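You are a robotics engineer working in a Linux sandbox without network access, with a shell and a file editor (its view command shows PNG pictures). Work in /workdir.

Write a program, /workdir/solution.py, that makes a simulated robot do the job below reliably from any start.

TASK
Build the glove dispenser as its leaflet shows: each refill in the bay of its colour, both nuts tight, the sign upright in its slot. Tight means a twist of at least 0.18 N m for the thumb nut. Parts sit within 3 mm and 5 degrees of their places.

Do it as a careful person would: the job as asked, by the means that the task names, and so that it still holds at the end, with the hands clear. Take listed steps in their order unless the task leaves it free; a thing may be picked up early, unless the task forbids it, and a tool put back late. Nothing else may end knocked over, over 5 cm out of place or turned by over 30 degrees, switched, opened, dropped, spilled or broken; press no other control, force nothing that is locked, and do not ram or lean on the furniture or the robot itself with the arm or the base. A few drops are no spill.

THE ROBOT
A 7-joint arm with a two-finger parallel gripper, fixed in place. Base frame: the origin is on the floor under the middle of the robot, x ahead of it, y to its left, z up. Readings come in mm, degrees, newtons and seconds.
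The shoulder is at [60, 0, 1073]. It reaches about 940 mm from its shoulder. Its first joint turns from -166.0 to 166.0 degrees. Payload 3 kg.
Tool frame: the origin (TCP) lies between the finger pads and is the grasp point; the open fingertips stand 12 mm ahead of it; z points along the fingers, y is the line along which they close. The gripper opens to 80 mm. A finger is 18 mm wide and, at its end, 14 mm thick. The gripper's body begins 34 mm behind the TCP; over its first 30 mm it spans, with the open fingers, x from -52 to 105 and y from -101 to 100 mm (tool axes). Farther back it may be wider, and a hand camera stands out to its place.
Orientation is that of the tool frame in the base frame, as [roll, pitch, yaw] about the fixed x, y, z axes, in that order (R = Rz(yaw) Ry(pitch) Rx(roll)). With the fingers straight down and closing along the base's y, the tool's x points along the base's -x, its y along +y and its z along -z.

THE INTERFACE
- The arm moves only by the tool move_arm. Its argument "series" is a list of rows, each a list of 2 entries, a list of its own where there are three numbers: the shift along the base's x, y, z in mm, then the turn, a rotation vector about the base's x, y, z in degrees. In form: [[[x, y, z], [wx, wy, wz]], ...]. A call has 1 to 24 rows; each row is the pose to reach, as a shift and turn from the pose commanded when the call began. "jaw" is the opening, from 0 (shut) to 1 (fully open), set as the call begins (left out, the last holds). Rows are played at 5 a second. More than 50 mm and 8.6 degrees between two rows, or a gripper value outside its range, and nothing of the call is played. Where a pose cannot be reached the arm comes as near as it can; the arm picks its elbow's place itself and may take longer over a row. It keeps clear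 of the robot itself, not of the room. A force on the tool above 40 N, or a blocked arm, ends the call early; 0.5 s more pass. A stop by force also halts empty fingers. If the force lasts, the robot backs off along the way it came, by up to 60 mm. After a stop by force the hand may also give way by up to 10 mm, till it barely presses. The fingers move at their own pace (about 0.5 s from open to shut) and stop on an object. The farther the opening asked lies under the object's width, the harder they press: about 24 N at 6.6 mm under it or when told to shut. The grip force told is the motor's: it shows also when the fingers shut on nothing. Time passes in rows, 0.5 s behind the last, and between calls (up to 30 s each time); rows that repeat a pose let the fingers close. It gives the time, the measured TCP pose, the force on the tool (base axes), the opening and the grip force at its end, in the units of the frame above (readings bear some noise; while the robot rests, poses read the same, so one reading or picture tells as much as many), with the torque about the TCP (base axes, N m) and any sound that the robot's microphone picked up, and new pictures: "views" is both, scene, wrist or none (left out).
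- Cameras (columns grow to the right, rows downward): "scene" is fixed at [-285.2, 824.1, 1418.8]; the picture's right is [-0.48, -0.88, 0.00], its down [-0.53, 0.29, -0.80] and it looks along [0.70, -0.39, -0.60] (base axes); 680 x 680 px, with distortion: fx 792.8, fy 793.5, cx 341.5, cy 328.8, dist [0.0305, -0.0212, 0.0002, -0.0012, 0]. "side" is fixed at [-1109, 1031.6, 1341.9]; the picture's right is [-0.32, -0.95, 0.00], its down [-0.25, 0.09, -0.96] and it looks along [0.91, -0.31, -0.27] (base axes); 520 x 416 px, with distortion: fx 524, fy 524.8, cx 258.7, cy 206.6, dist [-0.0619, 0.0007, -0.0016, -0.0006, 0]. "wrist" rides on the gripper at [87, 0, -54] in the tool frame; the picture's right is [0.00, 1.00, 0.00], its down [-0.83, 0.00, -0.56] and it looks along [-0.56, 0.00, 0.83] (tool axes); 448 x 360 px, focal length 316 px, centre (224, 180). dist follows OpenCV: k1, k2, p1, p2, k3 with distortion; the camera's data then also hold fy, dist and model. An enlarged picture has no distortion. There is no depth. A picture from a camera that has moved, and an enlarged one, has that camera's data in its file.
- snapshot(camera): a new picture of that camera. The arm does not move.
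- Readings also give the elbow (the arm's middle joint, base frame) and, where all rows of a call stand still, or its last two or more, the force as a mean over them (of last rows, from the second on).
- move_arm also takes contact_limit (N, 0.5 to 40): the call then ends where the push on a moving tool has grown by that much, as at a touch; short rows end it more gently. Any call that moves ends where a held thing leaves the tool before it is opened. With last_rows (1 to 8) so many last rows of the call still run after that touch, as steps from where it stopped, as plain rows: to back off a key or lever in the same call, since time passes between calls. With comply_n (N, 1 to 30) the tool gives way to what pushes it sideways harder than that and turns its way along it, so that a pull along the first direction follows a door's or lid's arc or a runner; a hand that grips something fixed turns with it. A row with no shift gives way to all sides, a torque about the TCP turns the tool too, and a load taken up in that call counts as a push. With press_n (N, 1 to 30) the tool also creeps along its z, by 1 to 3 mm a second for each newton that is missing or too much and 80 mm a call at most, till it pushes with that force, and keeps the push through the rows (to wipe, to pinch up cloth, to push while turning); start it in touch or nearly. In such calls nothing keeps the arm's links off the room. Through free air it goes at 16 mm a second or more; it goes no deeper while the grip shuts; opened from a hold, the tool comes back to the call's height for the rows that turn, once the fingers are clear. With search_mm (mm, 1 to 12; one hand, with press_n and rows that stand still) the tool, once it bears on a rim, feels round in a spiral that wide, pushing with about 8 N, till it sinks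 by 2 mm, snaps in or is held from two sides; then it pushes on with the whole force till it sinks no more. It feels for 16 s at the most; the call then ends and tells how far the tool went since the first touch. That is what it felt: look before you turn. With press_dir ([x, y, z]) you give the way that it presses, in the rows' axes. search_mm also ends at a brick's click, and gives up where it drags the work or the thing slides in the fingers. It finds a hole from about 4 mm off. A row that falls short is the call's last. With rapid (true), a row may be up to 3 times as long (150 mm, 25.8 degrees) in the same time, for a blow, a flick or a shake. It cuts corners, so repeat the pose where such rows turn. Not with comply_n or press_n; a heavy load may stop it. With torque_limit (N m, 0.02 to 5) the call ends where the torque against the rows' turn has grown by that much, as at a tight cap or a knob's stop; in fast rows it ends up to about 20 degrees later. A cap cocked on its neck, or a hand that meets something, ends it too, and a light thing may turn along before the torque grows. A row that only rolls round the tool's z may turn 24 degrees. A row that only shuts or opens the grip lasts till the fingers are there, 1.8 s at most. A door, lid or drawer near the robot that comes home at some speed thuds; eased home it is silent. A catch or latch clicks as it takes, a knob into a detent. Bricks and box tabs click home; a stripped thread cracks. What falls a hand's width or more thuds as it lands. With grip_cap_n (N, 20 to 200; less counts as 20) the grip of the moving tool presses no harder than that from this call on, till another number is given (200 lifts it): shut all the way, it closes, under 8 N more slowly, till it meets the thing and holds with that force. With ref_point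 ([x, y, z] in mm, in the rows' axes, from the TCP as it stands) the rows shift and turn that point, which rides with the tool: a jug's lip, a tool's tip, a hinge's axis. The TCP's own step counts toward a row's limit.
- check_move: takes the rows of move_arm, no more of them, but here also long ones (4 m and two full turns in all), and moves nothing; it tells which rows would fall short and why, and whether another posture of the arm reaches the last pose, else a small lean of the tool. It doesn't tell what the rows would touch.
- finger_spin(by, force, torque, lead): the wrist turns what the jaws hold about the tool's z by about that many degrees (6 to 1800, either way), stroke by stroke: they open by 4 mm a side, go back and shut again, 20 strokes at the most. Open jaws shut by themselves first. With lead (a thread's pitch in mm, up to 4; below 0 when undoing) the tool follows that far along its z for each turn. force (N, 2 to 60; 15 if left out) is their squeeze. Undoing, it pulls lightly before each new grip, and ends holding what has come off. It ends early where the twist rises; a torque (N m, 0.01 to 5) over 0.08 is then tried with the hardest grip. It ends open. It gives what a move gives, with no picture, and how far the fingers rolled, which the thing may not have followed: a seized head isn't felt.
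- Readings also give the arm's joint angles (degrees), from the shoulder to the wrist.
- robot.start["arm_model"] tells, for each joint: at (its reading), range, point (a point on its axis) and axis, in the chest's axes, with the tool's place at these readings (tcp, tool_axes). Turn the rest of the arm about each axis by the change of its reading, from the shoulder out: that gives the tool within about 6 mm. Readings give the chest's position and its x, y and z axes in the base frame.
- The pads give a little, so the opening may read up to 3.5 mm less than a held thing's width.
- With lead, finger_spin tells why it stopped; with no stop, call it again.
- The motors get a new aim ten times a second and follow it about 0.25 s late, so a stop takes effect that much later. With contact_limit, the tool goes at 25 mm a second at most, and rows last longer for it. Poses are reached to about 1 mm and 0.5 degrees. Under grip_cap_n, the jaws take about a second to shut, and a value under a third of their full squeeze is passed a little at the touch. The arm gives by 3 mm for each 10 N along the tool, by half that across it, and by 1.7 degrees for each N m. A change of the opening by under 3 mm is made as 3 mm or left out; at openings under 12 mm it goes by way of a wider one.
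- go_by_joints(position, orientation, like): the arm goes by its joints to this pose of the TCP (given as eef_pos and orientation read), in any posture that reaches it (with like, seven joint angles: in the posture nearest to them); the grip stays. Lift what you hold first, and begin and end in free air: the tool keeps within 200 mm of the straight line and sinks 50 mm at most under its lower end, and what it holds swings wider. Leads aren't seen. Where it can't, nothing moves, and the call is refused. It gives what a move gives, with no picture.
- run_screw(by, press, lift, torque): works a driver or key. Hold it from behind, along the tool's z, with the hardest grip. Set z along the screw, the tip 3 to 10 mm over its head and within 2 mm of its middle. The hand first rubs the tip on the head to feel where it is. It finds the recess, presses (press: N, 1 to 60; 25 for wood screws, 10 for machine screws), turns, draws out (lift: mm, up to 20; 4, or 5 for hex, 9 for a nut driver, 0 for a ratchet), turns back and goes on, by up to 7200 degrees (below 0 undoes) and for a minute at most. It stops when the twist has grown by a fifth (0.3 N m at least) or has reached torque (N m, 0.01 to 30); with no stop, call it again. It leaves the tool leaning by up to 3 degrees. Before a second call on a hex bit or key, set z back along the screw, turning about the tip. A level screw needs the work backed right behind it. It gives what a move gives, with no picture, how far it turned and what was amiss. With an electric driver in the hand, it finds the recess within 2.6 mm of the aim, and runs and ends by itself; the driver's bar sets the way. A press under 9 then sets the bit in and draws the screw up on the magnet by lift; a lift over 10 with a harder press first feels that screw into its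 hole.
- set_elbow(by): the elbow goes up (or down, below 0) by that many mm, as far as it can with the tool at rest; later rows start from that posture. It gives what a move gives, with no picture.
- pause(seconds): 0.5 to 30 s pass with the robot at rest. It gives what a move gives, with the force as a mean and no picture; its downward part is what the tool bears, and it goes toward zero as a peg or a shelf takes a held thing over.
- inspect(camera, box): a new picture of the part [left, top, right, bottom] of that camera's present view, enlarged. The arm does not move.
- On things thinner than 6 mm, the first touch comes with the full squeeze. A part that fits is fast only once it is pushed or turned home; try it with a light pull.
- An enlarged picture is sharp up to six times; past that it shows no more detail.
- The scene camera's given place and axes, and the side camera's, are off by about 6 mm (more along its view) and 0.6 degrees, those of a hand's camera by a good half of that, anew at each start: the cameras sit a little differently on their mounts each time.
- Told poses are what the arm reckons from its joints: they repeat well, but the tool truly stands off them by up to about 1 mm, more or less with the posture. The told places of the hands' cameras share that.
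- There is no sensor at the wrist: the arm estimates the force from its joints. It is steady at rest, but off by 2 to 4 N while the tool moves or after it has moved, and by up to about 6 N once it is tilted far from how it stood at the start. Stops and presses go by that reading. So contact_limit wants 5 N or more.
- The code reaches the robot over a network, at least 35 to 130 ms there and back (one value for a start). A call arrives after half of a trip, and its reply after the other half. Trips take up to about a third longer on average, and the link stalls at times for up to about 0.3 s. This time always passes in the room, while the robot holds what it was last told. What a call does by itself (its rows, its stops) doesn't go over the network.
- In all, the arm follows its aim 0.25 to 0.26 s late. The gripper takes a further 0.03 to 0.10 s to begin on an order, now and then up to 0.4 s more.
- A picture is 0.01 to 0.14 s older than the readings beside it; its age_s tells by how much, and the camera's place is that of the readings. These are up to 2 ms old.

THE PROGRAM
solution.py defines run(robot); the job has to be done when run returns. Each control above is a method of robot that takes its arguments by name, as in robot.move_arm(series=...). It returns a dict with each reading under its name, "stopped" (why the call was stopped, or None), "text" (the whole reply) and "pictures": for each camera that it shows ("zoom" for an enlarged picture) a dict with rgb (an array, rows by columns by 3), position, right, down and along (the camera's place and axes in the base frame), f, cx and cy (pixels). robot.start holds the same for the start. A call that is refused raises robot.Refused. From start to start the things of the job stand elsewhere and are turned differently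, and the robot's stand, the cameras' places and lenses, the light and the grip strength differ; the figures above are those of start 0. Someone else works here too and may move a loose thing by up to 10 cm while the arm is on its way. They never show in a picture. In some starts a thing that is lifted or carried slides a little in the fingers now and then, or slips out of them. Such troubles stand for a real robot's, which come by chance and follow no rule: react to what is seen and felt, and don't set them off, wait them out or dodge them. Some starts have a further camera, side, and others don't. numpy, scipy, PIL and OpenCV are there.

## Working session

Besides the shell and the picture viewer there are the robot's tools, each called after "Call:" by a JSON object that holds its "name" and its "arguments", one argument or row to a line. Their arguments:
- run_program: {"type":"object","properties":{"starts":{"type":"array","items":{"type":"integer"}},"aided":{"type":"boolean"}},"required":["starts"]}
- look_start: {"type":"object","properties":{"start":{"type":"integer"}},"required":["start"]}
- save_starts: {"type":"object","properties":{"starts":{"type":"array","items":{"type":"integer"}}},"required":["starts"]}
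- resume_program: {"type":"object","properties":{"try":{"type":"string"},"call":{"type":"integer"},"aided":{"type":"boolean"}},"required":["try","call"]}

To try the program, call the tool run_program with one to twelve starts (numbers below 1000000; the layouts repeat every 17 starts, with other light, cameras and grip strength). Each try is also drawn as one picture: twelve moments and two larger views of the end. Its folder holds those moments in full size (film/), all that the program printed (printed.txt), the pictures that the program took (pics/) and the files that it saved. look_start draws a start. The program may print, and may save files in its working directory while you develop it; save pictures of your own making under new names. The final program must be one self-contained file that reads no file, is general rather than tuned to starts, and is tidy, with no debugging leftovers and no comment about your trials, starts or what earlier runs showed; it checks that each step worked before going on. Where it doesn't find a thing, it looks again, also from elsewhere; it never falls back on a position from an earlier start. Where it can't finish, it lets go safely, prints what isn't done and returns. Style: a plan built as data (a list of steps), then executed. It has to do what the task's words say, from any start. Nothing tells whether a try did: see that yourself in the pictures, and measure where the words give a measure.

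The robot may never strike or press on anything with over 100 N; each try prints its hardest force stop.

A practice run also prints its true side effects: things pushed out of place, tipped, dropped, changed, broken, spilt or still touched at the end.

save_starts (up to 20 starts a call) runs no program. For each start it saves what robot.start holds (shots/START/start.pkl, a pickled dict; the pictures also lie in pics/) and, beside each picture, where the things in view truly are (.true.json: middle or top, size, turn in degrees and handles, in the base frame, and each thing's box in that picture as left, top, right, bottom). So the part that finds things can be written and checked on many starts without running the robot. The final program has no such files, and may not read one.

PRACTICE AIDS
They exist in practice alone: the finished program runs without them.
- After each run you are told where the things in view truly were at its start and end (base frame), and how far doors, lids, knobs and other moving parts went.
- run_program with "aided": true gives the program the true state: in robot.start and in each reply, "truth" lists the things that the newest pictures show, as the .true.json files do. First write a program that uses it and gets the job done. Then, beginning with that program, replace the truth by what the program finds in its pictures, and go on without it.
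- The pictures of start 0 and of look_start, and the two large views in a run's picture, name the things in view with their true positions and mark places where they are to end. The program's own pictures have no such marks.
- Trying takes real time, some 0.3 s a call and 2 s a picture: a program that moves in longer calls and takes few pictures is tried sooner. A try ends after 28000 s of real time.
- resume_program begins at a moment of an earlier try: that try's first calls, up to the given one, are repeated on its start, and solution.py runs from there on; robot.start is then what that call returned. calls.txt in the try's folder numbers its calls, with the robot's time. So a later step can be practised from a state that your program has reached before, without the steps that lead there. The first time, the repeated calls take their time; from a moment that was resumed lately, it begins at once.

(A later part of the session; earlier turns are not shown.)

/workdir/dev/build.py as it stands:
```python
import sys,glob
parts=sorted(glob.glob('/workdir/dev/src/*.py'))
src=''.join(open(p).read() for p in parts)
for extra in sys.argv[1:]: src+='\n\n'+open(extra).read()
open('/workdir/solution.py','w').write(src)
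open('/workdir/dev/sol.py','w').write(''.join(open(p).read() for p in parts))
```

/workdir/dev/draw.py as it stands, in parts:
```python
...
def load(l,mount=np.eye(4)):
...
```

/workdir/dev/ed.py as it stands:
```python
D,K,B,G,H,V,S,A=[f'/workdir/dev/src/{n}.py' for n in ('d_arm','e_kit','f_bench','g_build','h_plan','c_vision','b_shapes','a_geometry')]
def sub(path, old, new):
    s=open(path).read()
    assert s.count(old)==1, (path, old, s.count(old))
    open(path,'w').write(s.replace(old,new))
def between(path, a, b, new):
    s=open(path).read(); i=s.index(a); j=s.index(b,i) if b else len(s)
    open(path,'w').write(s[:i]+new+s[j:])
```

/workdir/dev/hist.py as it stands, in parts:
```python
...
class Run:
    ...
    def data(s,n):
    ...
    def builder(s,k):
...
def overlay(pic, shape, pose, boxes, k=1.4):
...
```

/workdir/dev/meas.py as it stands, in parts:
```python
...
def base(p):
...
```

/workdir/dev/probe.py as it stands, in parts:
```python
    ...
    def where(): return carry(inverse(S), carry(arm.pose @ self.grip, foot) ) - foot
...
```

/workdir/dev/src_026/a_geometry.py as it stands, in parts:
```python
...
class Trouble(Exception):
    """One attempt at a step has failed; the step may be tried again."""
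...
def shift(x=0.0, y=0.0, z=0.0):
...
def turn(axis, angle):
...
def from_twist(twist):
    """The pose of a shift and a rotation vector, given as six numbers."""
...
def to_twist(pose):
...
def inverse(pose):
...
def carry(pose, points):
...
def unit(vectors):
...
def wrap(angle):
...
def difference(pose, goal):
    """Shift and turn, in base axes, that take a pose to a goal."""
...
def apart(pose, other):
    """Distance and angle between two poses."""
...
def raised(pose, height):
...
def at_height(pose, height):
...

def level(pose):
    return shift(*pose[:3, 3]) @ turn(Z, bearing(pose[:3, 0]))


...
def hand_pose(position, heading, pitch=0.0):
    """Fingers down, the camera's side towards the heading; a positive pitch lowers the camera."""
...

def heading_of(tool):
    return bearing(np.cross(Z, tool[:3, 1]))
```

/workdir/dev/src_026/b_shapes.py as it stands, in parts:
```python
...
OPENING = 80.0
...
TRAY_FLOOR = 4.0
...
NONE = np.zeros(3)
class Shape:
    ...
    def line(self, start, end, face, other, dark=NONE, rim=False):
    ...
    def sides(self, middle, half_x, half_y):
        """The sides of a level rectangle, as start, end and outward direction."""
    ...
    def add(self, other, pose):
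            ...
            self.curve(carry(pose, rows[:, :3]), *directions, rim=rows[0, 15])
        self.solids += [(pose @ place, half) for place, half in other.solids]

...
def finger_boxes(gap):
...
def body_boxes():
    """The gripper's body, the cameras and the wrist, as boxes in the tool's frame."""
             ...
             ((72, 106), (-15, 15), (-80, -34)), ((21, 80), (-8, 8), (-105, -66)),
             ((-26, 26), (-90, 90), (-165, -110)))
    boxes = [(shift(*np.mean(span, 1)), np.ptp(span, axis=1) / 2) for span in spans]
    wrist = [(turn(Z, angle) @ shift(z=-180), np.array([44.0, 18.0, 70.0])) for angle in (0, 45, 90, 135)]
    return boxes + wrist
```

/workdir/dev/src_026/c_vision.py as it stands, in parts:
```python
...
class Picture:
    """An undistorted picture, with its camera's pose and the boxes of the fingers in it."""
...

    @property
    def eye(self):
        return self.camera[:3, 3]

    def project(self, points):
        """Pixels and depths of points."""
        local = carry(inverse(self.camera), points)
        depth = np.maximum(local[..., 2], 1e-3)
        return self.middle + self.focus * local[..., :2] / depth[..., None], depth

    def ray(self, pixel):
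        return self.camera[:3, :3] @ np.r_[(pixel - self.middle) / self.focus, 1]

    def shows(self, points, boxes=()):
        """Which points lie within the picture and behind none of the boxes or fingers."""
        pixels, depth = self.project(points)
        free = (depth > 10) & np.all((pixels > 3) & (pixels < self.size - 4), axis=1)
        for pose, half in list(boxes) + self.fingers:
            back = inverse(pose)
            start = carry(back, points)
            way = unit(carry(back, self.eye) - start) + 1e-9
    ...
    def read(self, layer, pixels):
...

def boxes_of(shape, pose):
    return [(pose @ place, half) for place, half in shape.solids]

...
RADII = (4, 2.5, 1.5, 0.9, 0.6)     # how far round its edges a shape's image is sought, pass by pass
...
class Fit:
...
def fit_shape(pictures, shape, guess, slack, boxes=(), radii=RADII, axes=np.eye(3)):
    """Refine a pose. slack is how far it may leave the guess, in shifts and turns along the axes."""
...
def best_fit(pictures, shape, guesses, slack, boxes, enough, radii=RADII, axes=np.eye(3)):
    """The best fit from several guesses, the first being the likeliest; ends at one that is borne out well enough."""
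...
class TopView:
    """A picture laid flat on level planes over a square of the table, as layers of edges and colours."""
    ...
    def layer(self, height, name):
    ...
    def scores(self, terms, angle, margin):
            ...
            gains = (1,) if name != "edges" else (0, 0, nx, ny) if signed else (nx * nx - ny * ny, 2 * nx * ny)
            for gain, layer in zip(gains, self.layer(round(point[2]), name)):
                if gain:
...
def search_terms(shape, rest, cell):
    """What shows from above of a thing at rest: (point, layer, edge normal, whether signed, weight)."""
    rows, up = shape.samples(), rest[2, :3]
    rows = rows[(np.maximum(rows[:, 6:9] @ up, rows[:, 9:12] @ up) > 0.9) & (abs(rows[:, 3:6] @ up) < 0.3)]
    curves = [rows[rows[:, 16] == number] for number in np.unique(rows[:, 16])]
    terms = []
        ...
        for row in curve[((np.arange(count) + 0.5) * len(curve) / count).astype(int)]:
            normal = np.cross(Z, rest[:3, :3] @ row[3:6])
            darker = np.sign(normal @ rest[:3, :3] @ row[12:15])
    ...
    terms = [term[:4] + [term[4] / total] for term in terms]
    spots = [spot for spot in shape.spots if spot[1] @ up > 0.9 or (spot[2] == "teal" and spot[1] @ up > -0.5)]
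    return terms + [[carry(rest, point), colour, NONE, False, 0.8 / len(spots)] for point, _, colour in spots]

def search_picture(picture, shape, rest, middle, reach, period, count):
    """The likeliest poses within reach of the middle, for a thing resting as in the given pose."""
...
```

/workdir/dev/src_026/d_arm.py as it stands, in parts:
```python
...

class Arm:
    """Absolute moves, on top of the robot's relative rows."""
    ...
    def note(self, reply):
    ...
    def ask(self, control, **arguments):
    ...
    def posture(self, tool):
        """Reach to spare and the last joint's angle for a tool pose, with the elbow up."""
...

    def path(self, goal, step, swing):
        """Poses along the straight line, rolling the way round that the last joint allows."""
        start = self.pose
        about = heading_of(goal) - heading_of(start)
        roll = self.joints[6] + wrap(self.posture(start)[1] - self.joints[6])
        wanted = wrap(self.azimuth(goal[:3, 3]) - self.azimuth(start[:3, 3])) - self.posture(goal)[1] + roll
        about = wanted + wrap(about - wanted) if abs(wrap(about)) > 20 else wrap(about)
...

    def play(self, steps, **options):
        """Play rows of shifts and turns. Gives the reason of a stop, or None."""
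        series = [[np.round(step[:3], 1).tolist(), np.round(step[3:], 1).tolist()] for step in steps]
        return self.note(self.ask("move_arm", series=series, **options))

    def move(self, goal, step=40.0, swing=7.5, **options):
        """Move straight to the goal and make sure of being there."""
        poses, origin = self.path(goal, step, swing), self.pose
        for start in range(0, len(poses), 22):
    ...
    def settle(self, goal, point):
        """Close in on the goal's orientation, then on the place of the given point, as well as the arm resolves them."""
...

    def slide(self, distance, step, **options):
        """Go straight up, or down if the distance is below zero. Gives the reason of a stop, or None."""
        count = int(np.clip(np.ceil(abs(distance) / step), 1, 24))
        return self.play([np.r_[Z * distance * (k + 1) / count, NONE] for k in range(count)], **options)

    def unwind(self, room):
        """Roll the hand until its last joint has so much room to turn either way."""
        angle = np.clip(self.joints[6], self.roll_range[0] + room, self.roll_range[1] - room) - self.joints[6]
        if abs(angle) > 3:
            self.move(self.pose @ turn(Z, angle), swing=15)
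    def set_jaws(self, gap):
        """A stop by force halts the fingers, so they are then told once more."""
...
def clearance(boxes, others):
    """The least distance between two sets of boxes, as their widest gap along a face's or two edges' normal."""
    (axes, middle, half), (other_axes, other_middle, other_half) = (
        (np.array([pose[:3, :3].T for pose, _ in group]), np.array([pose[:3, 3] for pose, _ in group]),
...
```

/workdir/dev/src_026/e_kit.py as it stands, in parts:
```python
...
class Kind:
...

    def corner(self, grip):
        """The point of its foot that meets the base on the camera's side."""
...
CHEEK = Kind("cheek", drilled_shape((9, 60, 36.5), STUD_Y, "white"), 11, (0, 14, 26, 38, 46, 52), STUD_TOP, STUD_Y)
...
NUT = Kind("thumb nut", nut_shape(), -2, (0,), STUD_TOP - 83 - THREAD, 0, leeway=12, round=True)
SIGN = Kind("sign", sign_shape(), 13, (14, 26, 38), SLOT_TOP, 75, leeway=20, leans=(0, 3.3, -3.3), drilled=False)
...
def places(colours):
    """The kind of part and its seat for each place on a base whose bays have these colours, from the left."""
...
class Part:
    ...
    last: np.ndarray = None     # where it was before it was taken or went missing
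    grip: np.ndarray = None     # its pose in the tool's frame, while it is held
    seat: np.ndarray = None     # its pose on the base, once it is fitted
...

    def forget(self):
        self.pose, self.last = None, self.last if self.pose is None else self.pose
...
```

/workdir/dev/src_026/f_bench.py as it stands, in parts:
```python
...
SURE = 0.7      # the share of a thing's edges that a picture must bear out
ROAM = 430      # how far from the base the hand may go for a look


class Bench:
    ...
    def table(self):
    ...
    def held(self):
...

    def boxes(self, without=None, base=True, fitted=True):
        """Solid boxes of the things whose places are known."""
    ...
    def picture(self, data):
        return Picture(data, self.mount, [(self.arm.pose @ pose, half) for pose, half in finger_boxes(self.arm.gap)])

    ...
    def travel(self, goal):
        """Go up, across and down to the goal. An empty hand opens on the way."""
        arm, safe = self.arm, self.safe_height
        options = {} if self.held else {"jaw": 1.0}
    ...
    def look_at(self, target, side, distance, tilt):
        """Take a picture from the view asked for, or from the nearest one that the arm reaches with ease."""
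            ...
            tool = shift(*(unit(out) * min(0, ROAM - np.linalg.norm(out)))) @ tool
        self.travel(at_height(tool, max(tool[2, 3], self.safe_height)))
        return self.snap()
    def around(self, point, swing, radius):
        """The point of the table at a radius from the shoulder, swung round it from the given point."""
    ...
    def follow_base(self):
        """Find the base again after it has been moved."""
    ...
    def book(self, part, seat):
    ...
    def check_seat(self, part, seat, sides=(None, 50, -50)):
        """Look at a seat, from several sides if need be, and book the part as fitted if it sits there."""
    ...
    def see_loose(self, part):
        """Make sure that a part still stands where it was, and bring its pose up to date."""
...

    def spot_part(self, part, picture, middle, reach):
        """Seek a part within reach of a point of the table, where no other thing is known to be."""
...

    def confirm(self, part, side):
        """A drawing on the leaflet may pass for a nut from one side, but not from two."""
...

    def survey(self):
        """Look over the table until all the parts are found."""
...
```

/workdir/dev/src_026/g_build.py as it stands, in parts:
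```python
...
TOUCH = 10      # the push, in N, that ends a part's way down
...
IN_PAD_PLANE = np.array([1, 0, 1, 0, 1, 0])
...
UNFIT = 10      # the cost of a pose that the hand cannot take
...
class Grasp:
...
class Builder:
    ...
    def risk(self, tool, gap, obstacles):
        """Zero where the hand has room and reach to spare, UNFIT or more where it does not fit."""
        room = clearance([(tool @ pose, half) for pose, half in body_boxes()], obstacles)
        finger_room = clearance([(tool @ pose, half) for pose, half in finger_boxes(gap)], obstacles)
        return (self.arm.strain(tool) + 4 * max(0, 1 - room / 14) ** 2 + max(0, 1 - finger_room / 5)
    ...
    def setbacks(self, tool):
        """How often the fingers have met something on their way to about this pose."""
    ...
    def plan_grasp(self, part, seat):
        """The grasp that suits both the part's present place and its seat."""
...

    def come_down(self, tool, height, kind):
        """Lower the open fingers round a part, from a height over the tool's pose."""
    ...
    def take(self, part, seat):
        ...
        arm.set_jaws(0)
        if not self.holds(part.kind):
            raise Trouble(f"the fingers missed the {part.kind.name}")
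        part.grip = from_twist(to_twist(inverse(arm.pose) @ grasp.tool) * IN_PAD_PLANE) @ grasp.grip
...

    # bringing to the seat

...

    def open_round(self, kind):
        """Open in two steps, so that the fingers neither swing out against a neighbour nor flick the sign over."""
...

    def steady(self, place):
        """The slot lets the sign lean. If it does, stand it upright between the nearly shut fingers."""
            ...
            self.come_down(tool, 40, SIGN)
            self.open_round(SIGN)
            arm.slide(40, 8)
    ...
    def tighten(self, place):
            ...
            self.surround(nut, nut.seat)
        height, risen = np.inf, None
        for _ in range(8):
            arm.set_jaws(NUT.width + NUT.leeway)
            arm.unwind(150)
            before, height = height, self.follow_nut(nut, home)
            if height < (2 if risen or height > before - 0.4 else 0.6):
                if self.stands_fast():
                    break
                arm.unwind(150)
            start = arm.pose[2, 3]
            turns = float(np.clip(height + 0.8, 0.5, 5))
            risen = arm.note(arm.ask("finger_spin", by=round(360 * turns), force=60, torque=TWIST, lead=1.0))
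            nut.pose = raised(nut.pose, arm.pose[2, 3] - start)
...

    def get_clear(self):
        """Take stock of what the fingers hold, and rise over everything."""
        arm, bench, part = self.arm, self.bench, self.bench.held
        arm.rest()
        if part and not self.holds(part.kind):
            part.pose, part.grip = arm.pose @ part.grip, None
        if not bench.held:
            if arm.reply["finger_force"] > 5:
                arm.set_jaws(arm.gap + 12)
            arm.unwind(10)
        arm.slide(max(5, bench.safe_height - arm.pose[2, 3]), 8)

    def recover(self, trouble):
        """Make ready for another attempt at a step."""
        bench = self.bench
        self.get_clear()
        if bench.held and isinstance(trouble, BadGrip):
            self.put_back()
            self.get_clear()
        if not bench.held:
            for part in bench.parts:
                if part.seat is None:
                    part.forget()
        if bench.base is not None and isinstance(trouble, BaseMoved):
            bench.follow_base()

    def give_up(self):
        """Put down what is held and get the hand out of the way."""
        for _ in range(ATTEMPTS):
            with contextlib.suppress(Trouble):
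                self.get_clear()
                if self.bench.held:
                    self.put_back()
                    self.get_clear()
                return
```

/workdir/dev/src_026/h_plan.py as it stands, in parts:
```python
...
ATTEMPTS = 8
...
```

```bash
cd /workdir/dev && cat > e1.py <<'E'
from ed import *
# geometry
sub(A,'''def level(pose):''','''def placed(boxes, pose):
    """Boxes, each a pose and half sizes, carried from a thing's own frame to where the thing is."""
    return [(pose @ place, half) for place, half in boxes]


def lowest(boxes):
    return min(pose[2, 3] - abs(pose[2, :3]) @ half for pose, half in boxes)


def level(pose):''')
sub(A,'''def heading_of(tool):''','''def backed_off(tool, distance):
    """The tool's pose moved as steeply up as it can go without a shift along its fingers' closing line."""
    return shift(*unit(Z - tool[:3, 1] * tool[2, 1]) * distance) @ tool


def heading_of(tool):''')
# shapes
sub(S,"self.solids += [(pose @ place, half) for place, half in other.solids]","self.solids += placed(other.solids, pose)")
sub(S,"((-26, 26), (-90, 90), (-165, -110)))","((-42, 42), (-92, 92), (-165, -102)))")
sub(S,"shift(z=-180), np.array([44.0, 18.0, 70.0]))","shift(z=-181), np.array([48.0, 20.0, 79.0]))")
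# vision
sub(V,'''def boxes_of(shape, pose):
    return [(pose @ place, half) for place, half in shape.solids]''','''def boxes_of(shape, pose):
    return placed(shape.solids, pose)''')
sub(V,"self.layer(round(point[2]), name)","self.layer(2 * round(point[2] / 2), name)")
sub(V,'''    rows = rows[(np.maximum(rows[:, 6:9] @ up, rows[:, 9:12] @ up) > 0.9) & (abs(rows[:, 3:6] @ up) < 0.3)]
''','''    upward = 0.75 * abs(up).max()
    rows = rows[np.maximum(rows[:, 6:9] @ up, rows[:, 9:12] @ up) > upward]
''')
sub(V,"normal = np.cross(Z, rest[:3, :3] @ row[3:6])","normal = unit(np.cross(Z, rest[:3, :3] @ row[3:6]))")
sub(V,"if spot[1] @ up > 0.9 or","if spot[1] @ up > upward or")
between(V,'def search_picture(',None,'''def search_picture(picture, shape, rests, middle, reach, period, count):
    """The likeliest poses within reach of the middle, for a thing that rests as in one of the given poses."""
    extent = max(np.linalg.norm((abs(rest[:3, :3]) @ shape.half)[:2]) for rest in rests)
    cell = 1.5 if extent < 30 else 2.5
    margin = int(extent / cell) + 2
    view = TopView(picture, middle, reach + margin * cell, cell)
    angles = np.linspace(0, period, max(1, int(np.radians(period) * extent / (2.2 * cell))), endpoint=False)
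    found = []
    for rest in rests:
        terms = search_terms(shape, rest, cell)
        best, best_angle = -np.inf, 0
        for angle in angles:
            scores = view.scores(terms, angle, margin)
            best, best_angle = np.maximum(best, scores), np.where(scores > best, angle, best_angle)
        for _ in range(count):
            row, column = np.unravel_index(np.argmax(best), best.shape)
            pose = shift(*view.grid[row + margin, column + margin]) @ turn(Z, best_angle[row, column]) @ rest
            found.append((best[row, column], pose))
            cv2.circle(best, (int(column), int(row)), int(14 / cell), 0, -1)
    return [pose for score, pose in sorted(found, key=first, reverse=True) if score >= 0.55]


''')
# kit
sub(K,'''    def corner(self, grip):''','''    @property
    def flips(self):
        """The turns about its length after which it is as good as before."""
        return [turn(Y, angle) for angle in ((0, 180) if self.drilled and not self.round else (0,))]

    def across(self, grip):
        """Its size between the fingers."""
        return 2 * self.shape.half[np.argmax(abs(grip[1, :3]))]

    def resting(self, pose, height):
        return raised(pose, height - lowest([(pose, self.shape.half)]))

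    def attitudes(self):
        """Ways in which it may lie after a fall."""
        if self.round:
            return [np.eye(4)]
        rolls = np.arange(0, 181 / len(self.flips), 22.5)
        return [turn(X, slope) @ turn(Y, roll) for slope in (0, 20, -20, 40, -40) for roll in rolls] + [turn(X, 90)]

    def corner(self, grip):''')
sub(K,'''    grip: np.ndarray = None     # its pose''','''    home: np.ndarray = None     # where it was first seen
    grip: np.ndarray = None     # its pose''')
sub(K,'''    def forget(self):''','''    @property
    def fallen(self):
        return self.seat is None and self.kind is not SIGN and self.pose[2, 2] < np.cos(np.radians(2.5))

    def forget(self):''')
# arm
sub(D,'''    def path(self, goal, step, swing):
        """Poses along the straight line, rolling the way round that the last joint allows."""
        start = self.pose
        about = heading_of(goal) - heading_of(start)
        roll = self.joints[6] + wrap(self.posture(start)[1] - self.joints[6])
''','''    def path(self, start, goal, step, swing):
        """Poses along the straight line, rolling the way round that the last joint allows."""
        about = heading_of(goal) - heading_of(start)
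        roll = self.posture(start)[1]
        if start is self.pose:
            roll = self.joints[6] + wrap(roll - self.joints[6])
''')
sub(D,'''    def play(self, steps, **options):
        """Play rows of shifts and turns. Gives the reason of a stop, or None."""
        series = [[np.round(step[:3], 1).tolist(), np.round(step[3:], 1).tolist()] for step in steps]
        return self.note(self.ask("move_arm", series=series, **options))
''','''    def reaches(self, goals):
        """Whether the arm could go through these poses, one after the other."""
        poses = [pose for leg in zip([self.pose] + goals, goals) for pose in self.path(*leg, 400, 70)]
        with contextlib.suppress(Trouble):
            reply = self.ask("check_move", series=rows_of(difference(self.pose, pose) for pose in poses))
            return not reply.get("would fall short", "").startswith("row")
        return False

    def play(self, steps, **options):
        """Play rows of shifts and turns. Gives the reason of a stop, or None."""
        return self.note(self.ask("move_arm", series=rows_of(steps), **options))
''')
sub(D,"self.path(goal, step, swing), self.pose","self.path(self.pose, goal, step, swing), self.pose")
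sub(D,'''class Arm:''','''def rows_of(steps):
    return [[np.round(step[:3], 1).tolist(), np.round(step[3:], 1).tolist()] for step in steps]


class Arm:''')
sub(D,'''    def slide(self, distance, step, **options):
        """Go straight up, or down if the distance is below zero. Gives the reason of a stop, or None."""
        count = int(np.clip(np.ceil(abs(distance) / step), 1, 24))
        return self.play([np.r_[Z * distance * (k + 1) / count, NONE] for k in range(count)], **options)

    def unwind(self, room):
        """Roll the hand until its last joint has so much room to turn either way."""
        angle = np.clip(self.joints[6], self.roll_range[0] + room, self.roll_range[1] - room) - self.joints[6]
''','''    def slide(self, distance, step, up=Z, **options):
        """Go straight up, or down if the distance is below zero. Gives the reason of a stop, or None."""
        count = int(np.clip(np.ceil(abs(distance) / step), 1, 24))
        return self.play([np.r_[up * distance * (k + 1) / count, NONE] for k in range(count)], **options)

    def unwind(self, back, on):
        """Roll the hand until its last joint has so much room to turn back and on."""
        angle = np.clip(self.joints[6], self.roll_range[0] + back, self.roll_range[1] - on) - self.joints[6]
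''')
# bench
between(B,'''    @property
    def safe_height''','    def boxes(self, without','''    def safe_height(self, tool):
        """The least height of the TCP at which the hand, turned like this, and its load pass over everything."""
        part, turned = self.held, at_height(tool, 0)
        hang = -lowest(placed(finger_boxes(OPENING) + body_boxes(), turned))
        return self.table + 160 + max(hang, 5 - lowest(boxes_of(part.kind.shape, turned @ part.grip)) if part else 0)

''')
sub(B,"[(self.arm.pose @ pose, half) for pose, half in finger_boxes(self.arm.gap)])","placed(finger_boxes(self.arm.gap), self.arm.pose))")
sub(B,"arm, safe = self.arm, self.safe_height","arm, safe = self.arm, max(self.safe_height(self.arm.pose), self.safe_height(goal))")
sub(B,"max(tool[2, 3], self.safe_height)))","max(tool[2, 3], self.safe_height(tool))))")
between(B,'    def spot_part(','    def confirm(','''    def accept(self, part, fits):
        """Place a part by the best of the fits that are clear and lie where no other part is known to be."""
        others = self.boxes(without=part, base=False)
        fits = [fit for fit in fits if fit.support > SURE and fit.colour > 0.75 and fit.seen > 0.6
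                and (not others or clearance(Part(part.kind, fit.pose).boxes(), others) > -3)]
        part.pose = max(fits, key=lambda fit: fit.score, default=Fit(None)).pose

    def spot_part(self, part, picture, middle, reach):
        """Seek a part that stands upright within reach of a point of the table."""
        kind, boxes = part.kind, self.boxes(without=part)
        rest = kind.resting(np.eye(4), self.table + TRAY_FLOOR)
        fits = [fit_shape([picture], kind.shape, guess, (10, 10, 2, 0.5, 0.5, 0.01 if kind.round else 10), boxes)
                for guess in search_picture(picture, kind.shape, [rest], middle, reach, 1 if kind.round else 180, 6)]
        self.accept(part, [fit for fit in fits if clearance(Part(kind, fit.pose).boxes(), boxes) > -3])

    def spot_fallen(self, part, side):
        """Seek a part in any attitude round the place where it was lost, and fit it to looks from three sides."""
        kind, boxes, others = part.kind, self.boxes(without=part), self.boxes(without=part, base=False)
        slack = (12, 12, 12, 10, 10, 0.01 if kind.round else 10)
        target = np.r_[part.last[:2, 3], self.table + 30]
        picture = self.look_at(target, side, 390, 10)
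        rests = [kind.resting(pose, self.table + height) for pose in kind.attitudes() for height in LEDGES]
        guesses = [guess for guess in search_picture(picture, kind.shape, rests, target, 150, 1 if kind.round else 360, 3)
                   if clearance([(guess, kind.shape.half)], others) > -8]
        fits = [fit_shape([picture], kind.shape, guess, slack, boxes, (6, *RADII)) for guess in guesses[:60]]
        fits = sorted(fits, key=lambda fit: -fit.score)[:6]
        if not fits:
            return
        pictures = [picture] + [self.look_at(fits[0].pose[:3, 3], side + more, 330, 30) for more in (70, -70)]
        sight = unit(fits[0].pose[:3, 3] - picture.eye)
        self.accept(part, [best_fit(pictures, kind.shape, [shift(*sight * far) @ fit.pose for far in (0, 7, -7, 14, -14)],
                                    slack, boxes, 0.85) for fit in fits])
        if part.pose is not None:
            part.pose = max((part.pose @ flip for flip in kind.flips), key=lambda pose: pose[2, 2])

    def missing(self):
        return [part for part in self.parts if part.pose is None]

''')
between(B,'    def survey(',None,'''    def scan(self, target, side, distance):
        """Take one look for the missing parts."""
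        sought = self.missing()
        picture = self.look_at(target, side, distance, 20)
        for part in sought:
            self.spot_part(part, picture, target, 300)
        for part in sought:
            if part.kind is NUT and part.pose is not None:
                self.confirm(part, side)
            if part.home is None:
                part.home = part.pose

    def survey(self):
        """Find all the parts: where they last were, fallen near there, or anywhere on the table."""
        middle = self.base[:3, 3]
        radius = np.linalg.norm((middle - self.arm.shoulder)[:2])
        for side in (0, 70, -70):
            lost = [part for part in self.missing() if part.last is not None]
            for part in lost:
                if part.pose is None:
                    self.scan(np.r_[part.last[:2, 3], self.table], side, 400)
            for part in lost:
                if part.pose is None and part.kind is not SIGN:
                    self.spot_fallen(part, side)
            for further, swing in itertools.product((60, 190, -90), (30, -30, 0)):
                if not self.missing():
                    return
                self.scan(self.around(middle, swing * 620 / max(radius, 500), radius + further), side, 440)
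        if self.missing():
            raise Trouble("nowhere to be seen: " + ", ".join(part.kind.name for part in self.missing()))


''')
sub(B,'''ROAM = 430      # how far from the base the hand may go for a look
''','''ROAM = 430      # how far from the base the hand may go for a look
LEDGES = (2, 22, 82)    # heights over the table at which a fallen part may lie: on a tray, on the bays, on other parts
''')
# build
sub(G,"room = clearance([(tool @ pose, half) for pose, half in body_boxes()], obstacles)","room = clearance(placed(body_boxes(), tool), obstacles)")
sub(G,"clearance([(tool @ pose, half) for pose, half in finger_boxes(gap)], obstacles)","clearance(placed(finger_boxes(gap), tool), obstacles)")
between(G,'    def come_down(','    # bringing to the seat','''    def come_down(self, tool, distance, kind):
        """Lower the open fingers round a part, from a distance over the tool's pose."""
        start = backed_off(tool, distance)
        up = difference(tool, start)[:3] / distance
        self.arm.settle(start, start[:3, 3])
        if self.arm.slide(difference(self.arm.pose, tool)[:3] @ up, 5, up, contact_limit=7):
            self.blocked.append(tool)
            raise Trouble(f"the fingers met something on their way round the {kind.name}")

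    def take(self, part, grasp):
        """Shut the fingers that stand round a part, and lift it."""
        arm = self.arm
        arm.set_jaws(0)
        if not self.holds(part.kind, grasp.grip):
            self.blocked.append(grasp.tool)
            raise Trouble(f"the fingers missed the {part.kind.name}")
        part.grip = from_twist(to_twist(inverse(arm.pose) @ grasp.tool) * IN_PAD_PLANE) @ grasp.grip
        part.last, self.seat = arm.pose @ part.grip, grasp.seat
        if stop := arm.slide(25, 6):
            raise Trouble(stop)

    def holds(self, kind, grip):
        width = kind.across(grip)
        return max(width - 4, width / 2) < self.arm.gap < width + 1.5

    # standing a fallen part up

    def turning_costs(self, part, poses, holds):
        """What each hold costs with the part at each of the poses."""
        bench, kind, costs = self.bench, part.kind, []
        for pose in poses:
            own = [(pose, kind.shape.half)]
            floor = min(lowest(own), bench.table + TRAY_FLOOR)
            obstacles = bench.boxes(without=part) + own + [(shift(*pose[:2, 3], floor - 10), np.array([400, 400, 10]))]
            for awkward, hold in itertools.chain(*holds):
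                tool, gap = pose @ hold, min(OPENING, kind.across(inverse(hold)) + 10)
                risk = self.risk(tool, gap, obstacles) if tool[2, 2] < -0.4 else UNFIT
                costs.append(risk + awkward + 3 * (1 + tool[2, 2]) ** 2 + 3 * self.setbacks(tool) if risk < UNFIT else np.inf)
        return np.reshape(costs, (len(poses), len(holds), len(holds[0])))

    def plan_turn(self, part):
        """A grasp of a fallen part, and where to set it down: upright, or on end if it needs a second turn."""
        bench, kind, half = self.bench, part.kind, part.kind.shape.half
        homes = [level(other.home) @ turn(Z, angle) for other in bench.parts for angle in (0, 180)
                 if abs(other.kind.shape.half[1] - half[1]) < 5]
        homes = [home for home in homes if clearance([(home, half)], bench.boxes(without=part)) > 6]
        uprights, ends = ([kind.resting(home @ way, bench.table + TRAY_FLOOR) for home in homes for way in ways]
                          for ways in (kind.flips, [turn(X, 90), turn(X, -90)] * (half[0] < half[2])))
        holds = [[(abs(along) / 150 + (8 - depth) / 16,
                   turn(Y, roll) @ hand_pose((0, along, half[0 if roll % 180 else 2] - depth), heading, pitch))
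                  for along in min(half[1] - 9, 50) * np.array([0, 0.5, -0.5, 1, -1]) for depth in (8, 1, -3)]
                 for roll in (0, 90, 180, 270) for heading in (90, -90) for pitch in range(-60, 61, 15)]
        now, to_upright, to_end = (self.turning_costs(part, poses, holds) for poses in ([part.pose], uprights, ends))
        second_turn = (to_end + to_upright.min(0, initial=np.inf)).min((1, 2), keepdims=True) + UNFIT
        totals = now + np.concatenate([to_upright, to_end + second_turn])
        for cost, goal, way in sorted((costs.min(), *index) for index in np.ndindex(totals.shape[:2])
                                      for costs in [totals[index]] if costs.min() < np.inf)[:60]:
            hold, rest = holds[way][totals[goal, way].argmin()][1], (uprights + ends)[goal]
            tools = [part.pose @ hold, rest @ hold]
            over = [at_height(tool, bench.table + 260) for tool in tools]
            if self.arm.reaches([over[0], tools[0], *over, tools[1]]):
                return Grasp(tools[0], inverse(hold), min(OPENING, kind.across(inverse(hold)) + 10), cost=cost), rest
        raise Trouble(f"no way to stand the {kind.name} up")

    def stand_up(self, part):
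        """Take a fallen part, turn it and set it down at a cleared place."""
        grasp, rest = self.plan_turn(part)
        self.bench.travel(backed_off(grasp.tool, 55))
        self.bench.see_loose(part)
        grasp.tool = part.pose @ inverse(grasp.grip)
        self.arm.move(backed_off(grasp.tool, 45), step=20, jaw=grasp.gap / OPENING)
        self.come_down(grasp.tool, 45, part.kind)
        self.take(part, grasp)
        self.set_down(rest)
        self.get_clear()
        part.forget()

    def tidy(self):
        """Find the loose parts, and stand up those that have fallen over."""
        for _ in range(5):
            self.bench.survey()
            fallen = [part for part in self.bench.parts if part.fallen]
            if not fallen:
                return
            self.stand_up(max(fallen, key=lambda part: part.pose[2, 3]))
        raise Trouble("the parts do not stay upright")

''')
sub(G,"not self.holds(part.kind):\n            raise BadGrip","not self.holds(part.kind, part.grip):\n            raise BadGrip")
between(G,'    def open_round(','    def steady(','''    def open_round(self, kind, width):
        """Open in two steps, so that the fingers neither swing out against a neighbour nor flick the sign over."""
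        arm = self.arm
        if kind is SIGN:
            arm.set_jaws(width + 3.5)
            arm.note(arm.ask("pause", seconds=1.5))
        else:
            arm.set_jaws(arm.gap - 1)
        arm.set_jaws(width + kind.leeway)

    def let_go(self):
        arm, part = self.arm, self.bench.held
        if arm.force[2] > 5:
            arm.slide(0.3 * (arm.force[2] - 3), 1)
        width = part.kind.across(part.grip)
        part.pose, part.grip = arm.pose @ part.grip, None
        self.open_round(part.kind, width)

    def set_down(self, pose):
        """Set the held part down at a pose away from its seat."""
        arm, part = self.arm, self.bench.held
        tool = pose @ inverse(part.grip)
        self.bench.travel(raised(tool, 25))
        arm.settle(raised(tool, 25), carry(pose, part.kind.foot) + Z * 25)
        arm.slide(-35, 2, contact_limit=TOUCH)
        if part.kind is SIGN and arm.pose[2, 3] > tool[2, 3] + 5:
            self.feel_round()
        self.let_go()

    def fell_home(self, part, seat):
        """Whether a part that was lost near its seat sits in it."""
        with contextlib.suppress(BaseMoved):
            return apart(part.last, self.bench.base @ seat)[0] < 130 and self.bench.check_seat(part, seat)
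        return False

    def fit(self, place):
        """Bring a part to the named place, and make sure that it sits there."""
        bench = self.bench
        kind, seat = places(bench.colours)[place]
        if not bench.held:
            loose = [part for part in bench.parts if part.kind is kind and part.seat is None]
            if any(part.pose is None and self.fell_home(part, seat) for part in loose):
                return
            self.tidy()
            part = min(loose, key=lambda part: self.plan_grasp(part, seat).cost)
            self.take(part, self.surround(part, seat))
        part = bench.held
        self.line_up()
        self.insert()
        self.let_go()
        if kind is NUT:
            bench.book(part, self.seat)
            return
        part.forget()
        self.arm.slide(40, 8)
        if not bench.check_seat(part, self.seat):
            raise Trouble(f"the {kind.name} does not sit in its place")

''')
sub(G,"self.open_round(SIGN)","self.open_round(SIGN, SIGN.width)")
sub(G,'''            arm.unwind(150)
            before, height = height, self.follow_nut(nut, home)
            if height < (2 if risen or height > before - 0.4 else 0.6):
                if self.stands_fast():
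                    break
                arm.unwind(150)
''','''            arm.unwind(60, 220)
            height = self.follow_nut(nut, home)
            if height < 2:
                if self.stands_fast():
                    break
                arm.unwind(60, 220)
''')
sub(G,"        height, risen = np.inf, None\n","")
sub(G,"risen = arm.note(arm.ask(\"finger_spin\"","arm.note(arm.ask(\"finger_spin\"")
between(G,'    def get_clear(',None,'''    def get_clear(self):
        """Take stock of what the fingers hold, and rise over everything."""
        arm, bench, part = self.arm, self.bench, self.bench.held
        arm.rest()
        if part and not self.holds(part.kind, part.grip):
            part.pose, part.grip = arm.pose @ part.grip, None
        if not bench.held and arm.reply["finger_force"] > 5:
            arm.set_jaws(arm.gap + 12)
        arm.slide(max(5, bench.safe_height(arm.pose) - arm.pose[2, 3]), 8)

    def put_back(self):
        """Set the held part down where it was taken from."""
        self.set_down(self.bench.held.last)
        self.get_clear()

    def recover(self, trouble):
        """Make ready for another attempt at a step."""
        arm, bench = self.arm, self.bench
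        self.get_clear()
        if bench.held and (isinstance(trouble, BadGrip) or self.seat is None):
            self.put_back()
        if not bench.held:
            arm.unwind(10, 10)
            arm.note(arm.ask("set_elbow", by=200))
            for part in bench.parts:
                if part.seat is None:
                    part.forget()
        if bench.base is not None and isinstance(trouble, BaseMoved):
            bench.follow_base()

    def give_up(self):
        """Put down what is held and get the hand out of the way."""
        for _ in range(ATTEMPTS):
            with contextlib.suppress(Trouble):
                self.get_clear()
                if self.bench.held:
                    self.put_back()
                return


''')
E
python e1.py && python build.py && python names.py; cat mock1.py | head -50
```

```text
unused placed pose
unused ring up
unused paint colour
unused paint face
unused edges_from number
unused finger_boxes gap
unused near pose
unused layer inside
unused search_terms total
unused slide up
unused attitudes rolls
unused boxes without
unused boxes fitted
unused look_at distance
unused look_at tilt
unused spot_base boxes
unused calibrate whole
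unused residuals mount
unused residuals base
unused accept others
unused spot_part boxes
unused spot_fallen boxes
unused spot_fallen others
unused spot_fallen slack
unused spot_fallen pictures
unused spot_fallen sight
unused plan_turn roll
unused plan_turn heading
unused plan_turn pitch
unused genexpr ways
unused sight aside
unused tip_in origin
never called run
long [1364] lines 1810
import sys; sys.path.insert(0,'/workdir/dev')
from sol import *
import pickle
np.set_printoptions(precision=2,suppress=True,linewidth=200)
st=pickle.load(open('/workdir/shots/0/start.pkl','rb'))
class R:
    Refused=RuntimeError; start=st
    def __init__(s): s.pose=None
    def reply(s):
        r=dict(st); r['eef_pos']=s.pose[:3,3].tolist(); r['orientation']=Rotation.from_matrix(s.pose[:3,:3]).as_euler('xyz',degrees=True).tolist(); r['stopped']=None; return r
    def move_arm(s,series,**k):
        o=s.pose
        for sh,w in series:
            s.pose=turn(w,1.0)@o; s.pose[:3,3]=o[:3,3]+sh
            p=inverse(b.bench.base@b.seat)@s.pose@part.grip
            print(carry(p,[0,75,-67.5])+[0,0,67.5],carry(p,[0,-75,-67.5])+[0,0,67.5])
        print('--',k); return s.reply()
r=R(); b=Builder(r); b.bench.base=shift(400,450,732)@turn(Z,30); b.seat=places(REFILL_COLOURS)['sign'][1]
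part=b.bench.parts[-1]; part.grip=inverse(hand_pose((0,14,54.5),90,7))
r.pose=b.over_seat(28); b.arm.note(r.reply()); b.arm.joints=[0]*6+[b.arm.posture(r.pose)[1]]
b.tip_in()
```

```bash
cd /workdir/dev && python - <<'E'
from ed import *
sub(D,'''    (axes, middle, half), (other_axes''','''    if not others:
        return 30.0
    (axes, middle, half), (other_axes''')
sub(B,"and (not others or clearance(Part(part.kind, fit.pose).boxes(), others) > -3)]","and clearance(Part(part.kind, fit.pose).boxes(), others) > -3]")
E
python build.py; cat > ft1.py <<'E'
from hist import *
import time
r=Run('026_start33'); b=r.builder(12); be=b.bench
for p in be.parts: p.home=p.pose if p.seat is None else shift(383,528,760)@turn(Z,132)
part=[p for p in be.parts if p.kind is CHEEK and p.seat is None][0]
part.last=shift(561,359,920); part.pose=None
pics=[Picture(r.data(n),be.mount) for n in (127,181,217)]
it=iter(pics); be.look_at=lambda *a: next(it)
t=time.time(); be.spot_fallen(part,0); print(time.time()-t, to_twist(part.pose), part.pose[2,:3], part.fallen)
cv2.imwrite('../v/f1.png',np.hstack([overlay(p,part.kind.shape,part.pose,be.boxes(without=part),1.2) for p in pics]))
b.arm.reaches=lambda g: True
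for k in range(2):
    t=time.time(); g,rest=b.plan_turn(part); print(time.time()-t, g.cost, g.gap, inverse(g.grip), g.tool, rest, rest@inverse(g.grip), b.arm.posture(g.tool), b.arm.posture(rest@inverse(g.grip)),sep='\n')
    part.pose=rest
E
python ft1.py
```

```text
16.497342824935913 [552.51 362.   752.06 101.17 -41.43 102.08] [ 1.   -0.01  0.01] TrueTraceback (most recent call last):
  File "/workdir/dev/ft1.py", line 13, in <module>
    t=time.time(); g,rest=b.plan_turn(part); print(time.time()-t, g.cost, g.gap, inverse(g.grip), g.tool, rest, rest@inverse(g.grip), b.arm.posture(g.tool), b.arm.posture(rest@inverse(g.grip)),sep='\n')
                          ~~~~~~~~~~~^^^^^^
  File "/workdir/dev/sol.py", line 1376, in plan_turn
    for ways in (kind.flips, [turn(X, 90), turn(X, -90)] * (half[0] < half[2])))
                             ~~~~~~~~~~~~~~~~~~~~~~~~~~~~^~~~~~~~~~~~~~~~~~~~~
TypeError: can't multiply sequence by non-int of type 'numpy.bool'
```

```bash
cd /workdir/dev && python - <<'E'
from ed import *
sub(G,"[turn(X, 90), turn(X, -90)] * (half[0] < half[2])))","[turn(X, 90), turn(X, -90)] if half[0] < half[2] else []))")
E
python build.py; python ft1.py
```

```text
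18.724761247634888 [552.51 362.   752.06 101.17 -41.43 102.08] [ 1.   -0.01  0.01] True
3.3783717155456543
14.0688267783068
80.0
[[-0.5   0.   -0.87  8.  ]
 [ 0.87 -0.   -0.5  25.  ]
 [-0.   -1.   -0.    0.  ]
 [ 0.    0.    0.    1.  ]]
[[ -0.6   -0.72   0.36 535.07]
 [ -0.62   0.69   0.36 343.99]
 [ -0.51  -0.01  -0.86 759.82]
 [  0.     0.     0.     1.  ]]
[[ -0.68  -0.     0.74 328.44]
 [  0.74  -0.     0.68 587.41]
 [  0.     1.     0.   782.29]
 [  0.     0.     0.     1.  ]]
[[  0.34  -0.74   0.59 323.03]
 [ -0.37  -0.68  -0.64 593.3 ]
 [  0.87  -0.    -0.5  807.29]
 [  0.     0.     0.     1.  ]]
(np.float64(275.1964871992587), np.float64(-16.663874559650367))
(np.float64(42.6961373363514), np.float64(-58.87931154964744))
3.216590404510498
0.9994478381302461
28.0
[[ -0.    -1.    -0.     0.  ]
 [  0.87  -0.    -0.5    0.  ]
 [  0.5   -0.     0.87 -28.5 ]
 [  0.     0.     0.     1.  ]]
[[  0.37   0.68   0.64 307.46]
 [  0.34  -0.74   0.59 568.13]
 [  0.87  -0.    -0.5  782.29]
 [  0.     0.     0.     1.  ]]
[[  0.68  -0.74  -0.   328.44]
 [ -0.74  -0.68   0.   587.41]
 [ -0.     0.    -1.   758.79]
 [  0.     0.     0.     1.  ]]
[[ -0.64  -0.68   0.37 328.44]
 [ -0.59   0.74   0.34 587.41]
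 [ -0.5    0.    -0.87 787.29]
 [  0.     0.     0.     1.  ]]
(np.float64(259.7025330580919), np.float64(-97.22268899509554))
(np.float64(224.6970131538826), np.float64(33.94254229352862))
```

View /workdir/v/f1.png

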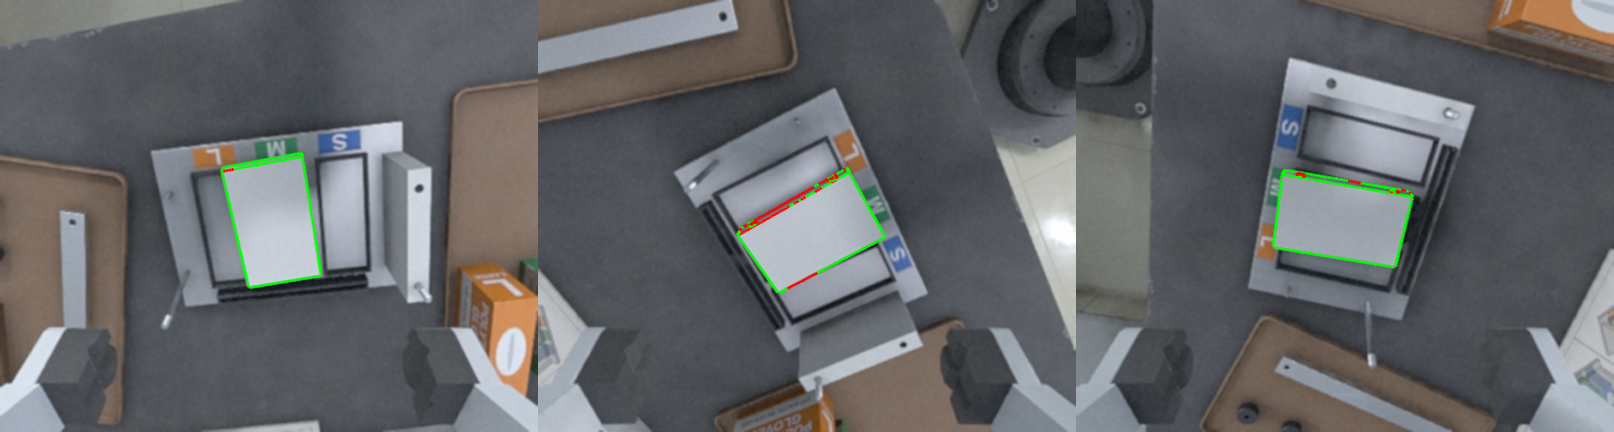

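```bash
cd /workdir && python - <<'E'
import json,glob,numpy as np
for s in range(17):
    T={}
    for f in glob.glob(f'shots/{s}/pics/*.true.json'):
        d=json.load(open(f)); d=d if isinstance(d,list) else d.get('things',d)
        for t in d:
            if 'centre' in t: T[(t['name'],tuple(t['centre']))]=t
    b=[t for (n,_),t in T.items() if n=='dispenser base'][0]
    c=np.array(b['centre'][:2]); r=(c-[60,0]); R=np.linalg.norm(r); r/=R; l=np.array([-r[1],r[0]])
    out=[]
    for (n,_),t in T.items():
        d=np.array(t['centre'][:2])-c
        top=t.get('foot_top_z',[0,0])[1]-720
        if n in('refill tray',) or 'tray' in n or (top>30 and not any(k in n for k in('dispenser','cheek','refill','sign'))):
            out.append(f"{n}({d@r:.0f},{d@l:.0f}) h{top:.0f} {t['size'][0]:.0f}x{t['size'][1]:.0f}")
    print(s,f'R{R:.0f} yaw{(b["yaw"]+90-np.degrees(np.arctan2(r[1],r[0]))+180)%360-180:.0f}','; '.join(out))
E
```

```text
0 R609 yaw-9 
1 R660 yaw63 refill tray(30,249) h11 200x330
2 R574 yaw-7 
3 R656 yaw100 
4 R661 yaw-100 refill tray(-67,242) h11 200x330
5 R673 yaw-84 dispenser fittings tray(-30,-279) h18 200x330
6 R656 yaw-10 dispenser fittings tray(-40,-285) h18 200x330
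7 R674 yaw83 dispenser fittings tray(-25,-267) h18 200x330
8 R604 yaw73 dispenser fittings tray(-9,-295) h18 200x330
9 R464 yaw110 refill tray(59,248) h11 200x330
10 R588 yaw-124 refill tray(30,261) h11 200x330
11 R619 yaw-23 dispenser fittings tray(-97,-254) h18 200x330
12 R602 yaw-132 
13 R606 yaw-10 dispenser fittings tray(-1,-278) h18 200x330
14 R642 yaw-5 
15 R637 yaw67 refill tray(-56,246) h11 200x330
16 R619 yaw5 refill tray(32,271) h11 200x330
```

```bash
cd /workdir && python - <<'E'
import glob,re,numpy as np,pickle
for f in sorted(glob.glob('runs/02[56]_start*/states.pkl')):
    S=pickle.load(open(f,'rb')); T={}
    for st in S.values():
        for t in st.get('truth') or []:
            if 'centre' in t and 'foot_top_z' in t: T.setdefault(t['name'],t)
    b=T['dispenser base']
    c=np.array(b['centre'][:2]); r=(c-[60,0]); R=np.linalg.norm(r); r/=R; l=np.array([-r[1],r[0]])
    out=[]
    for n,t in T.items():
        d=np.array(t['centre'][:2])-c
        top=t['foot_top_z'][1]-720
        if (top>25 and not any(k in n for k in('dispenser base','cheek','refill','sign','keeper','nut'))):
            out.append(f"{n[:14]}({d@r:.0f},{d@l:.0f}) h{top:.0f} {t['size'][0]:.0f}x{t['size'][1]:.0f}")
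    print(f[14:16],f'R{R:.0f}','; '.join(out))
E
```

```text
Traceback (most recent call last):
  File "<stdin>", line 7, in <module>
KeyError: 'dispenser base'
```

```bash
cd /workdir && python - <<'E'
import glob,re,numpy as np,pickle
for f in sorted(glob.glob('runs/02[56]_start*/printed.txt')):
    T={}
    for m in re.finditer(r'TRUE (.*?) \[(.*?)\] (\S+) (\S+)',open(f).read()):
        T.setdefault(m[1],np.array(m[2].split(','),float))
    if 'dispenser base' not in T: continue
    c=T['dispenser base'][:2]; r=(c-[60,0]); R=np.linalg.norm(r); r/=R; l=np.array([-r[1],r[0]])
    out=[]
    for n,t in T.items():
        d=t[:2]-c; top=2*(t[2]-720)
        if (top>25 and not any(k in n for k in('dispenser base','cheek','refill','sign','keeper','nut'))):
            out.append(f"{n[:14]}({d@r:.0f},{d@l:.0f}) h{top:.0f}")
    print(f[14:16],f'R{R:.0f}','; '.join(out))
E
```

```text
11 R619 glove dispense(199,-312) h266; desk organiser(380,40) h112; glue stick(87,-561) h96
12 R602 desk organiser(399,14) h112; glove dispense(222,-335) h266; glue stick(91,-578) h96
13 R606 glove dispense(338,-238) h266; desk organiser(436,128) h112; glue stick(303,-526) h96
14 R642 glove dispense(256,-267) h266; desk organiser(416,88) h112; glue stick(227,-552) h96
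15 R637 desk organiser(291,160) h112; glove dispense(249,-211) h266; glue stick(207,-502) h96
16 R619 glove dispense(396,-159) h266
18 R660 desk organiser(382,16) h112; glove dispense(180,-312) h266; glue stick(24,-547) h96
19 R575 glove dispense(349,-233) h266; desk organiser(417,134) h112; glue stick(284,-520) h96; antiseptic tub(326,-608) h112; lid(386,-604) h180
20 R656 desk organiser(352,109) h112; glove dispense(256,-252) h266; glue stick(171,-533) h96
21 R662 desk organiser(332,116) h112; glove dispense(236,-262) h266; glue stick(187,-536) h96
22 R673 desk organiser(367,149) h112; glove dispense(305,-220) h266
9/ R464 glove dispense(277,-265) h266; desk organiser(434,108) h112; glue stick(275,-540) h96
23 R656 glove dispense(274,-255) h266; desk organiser(387,119) h112; glue stick(248,-534) h96
24 R674 desk organiser(354,153) h112; glove dispense(296,-230) h266; glue stick(268,-508) h96
25 R604 glove dispense(356,-228) h266; desk organiser(424,158) h112; glue stick(341,-504) h96
26 R464 glove dispense(277,-265) h266; glue stick(275,-540) h96; desk organiser(434,108) h112
27 R588 desk organiser(374,90) h112; glove dispense(249,-277) h266; glue stick(174,-547) h96
28 R619 desk organiser(380,39) h112; glove dispense(199,-312) h266; glue stick(87,-561) h96
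29 R602 glove dispense(222,-335) h266; desk organiser(399,14) h112; glue stick(91,-578) h96
30 R606 glove dispense(338,-238) h266; desk organiser(436,128) h112; glue stick(303,-526) h96
31 R642 glove dispense(256,-268) h266; desk organiser(416,88) h112; glue stick(228,-552) h96
32 R637 desk organiser(290,159) h112; glove dispense(249,-213) h266; glue stick(207,-504) h96
33 R619 glove dispense(397,-161) h266; desk organiser(383,221) h112
34 R609 glove dispense(327,-285) h266; desk organiser(435,109) h112; glue stick(290,-543) h96
```

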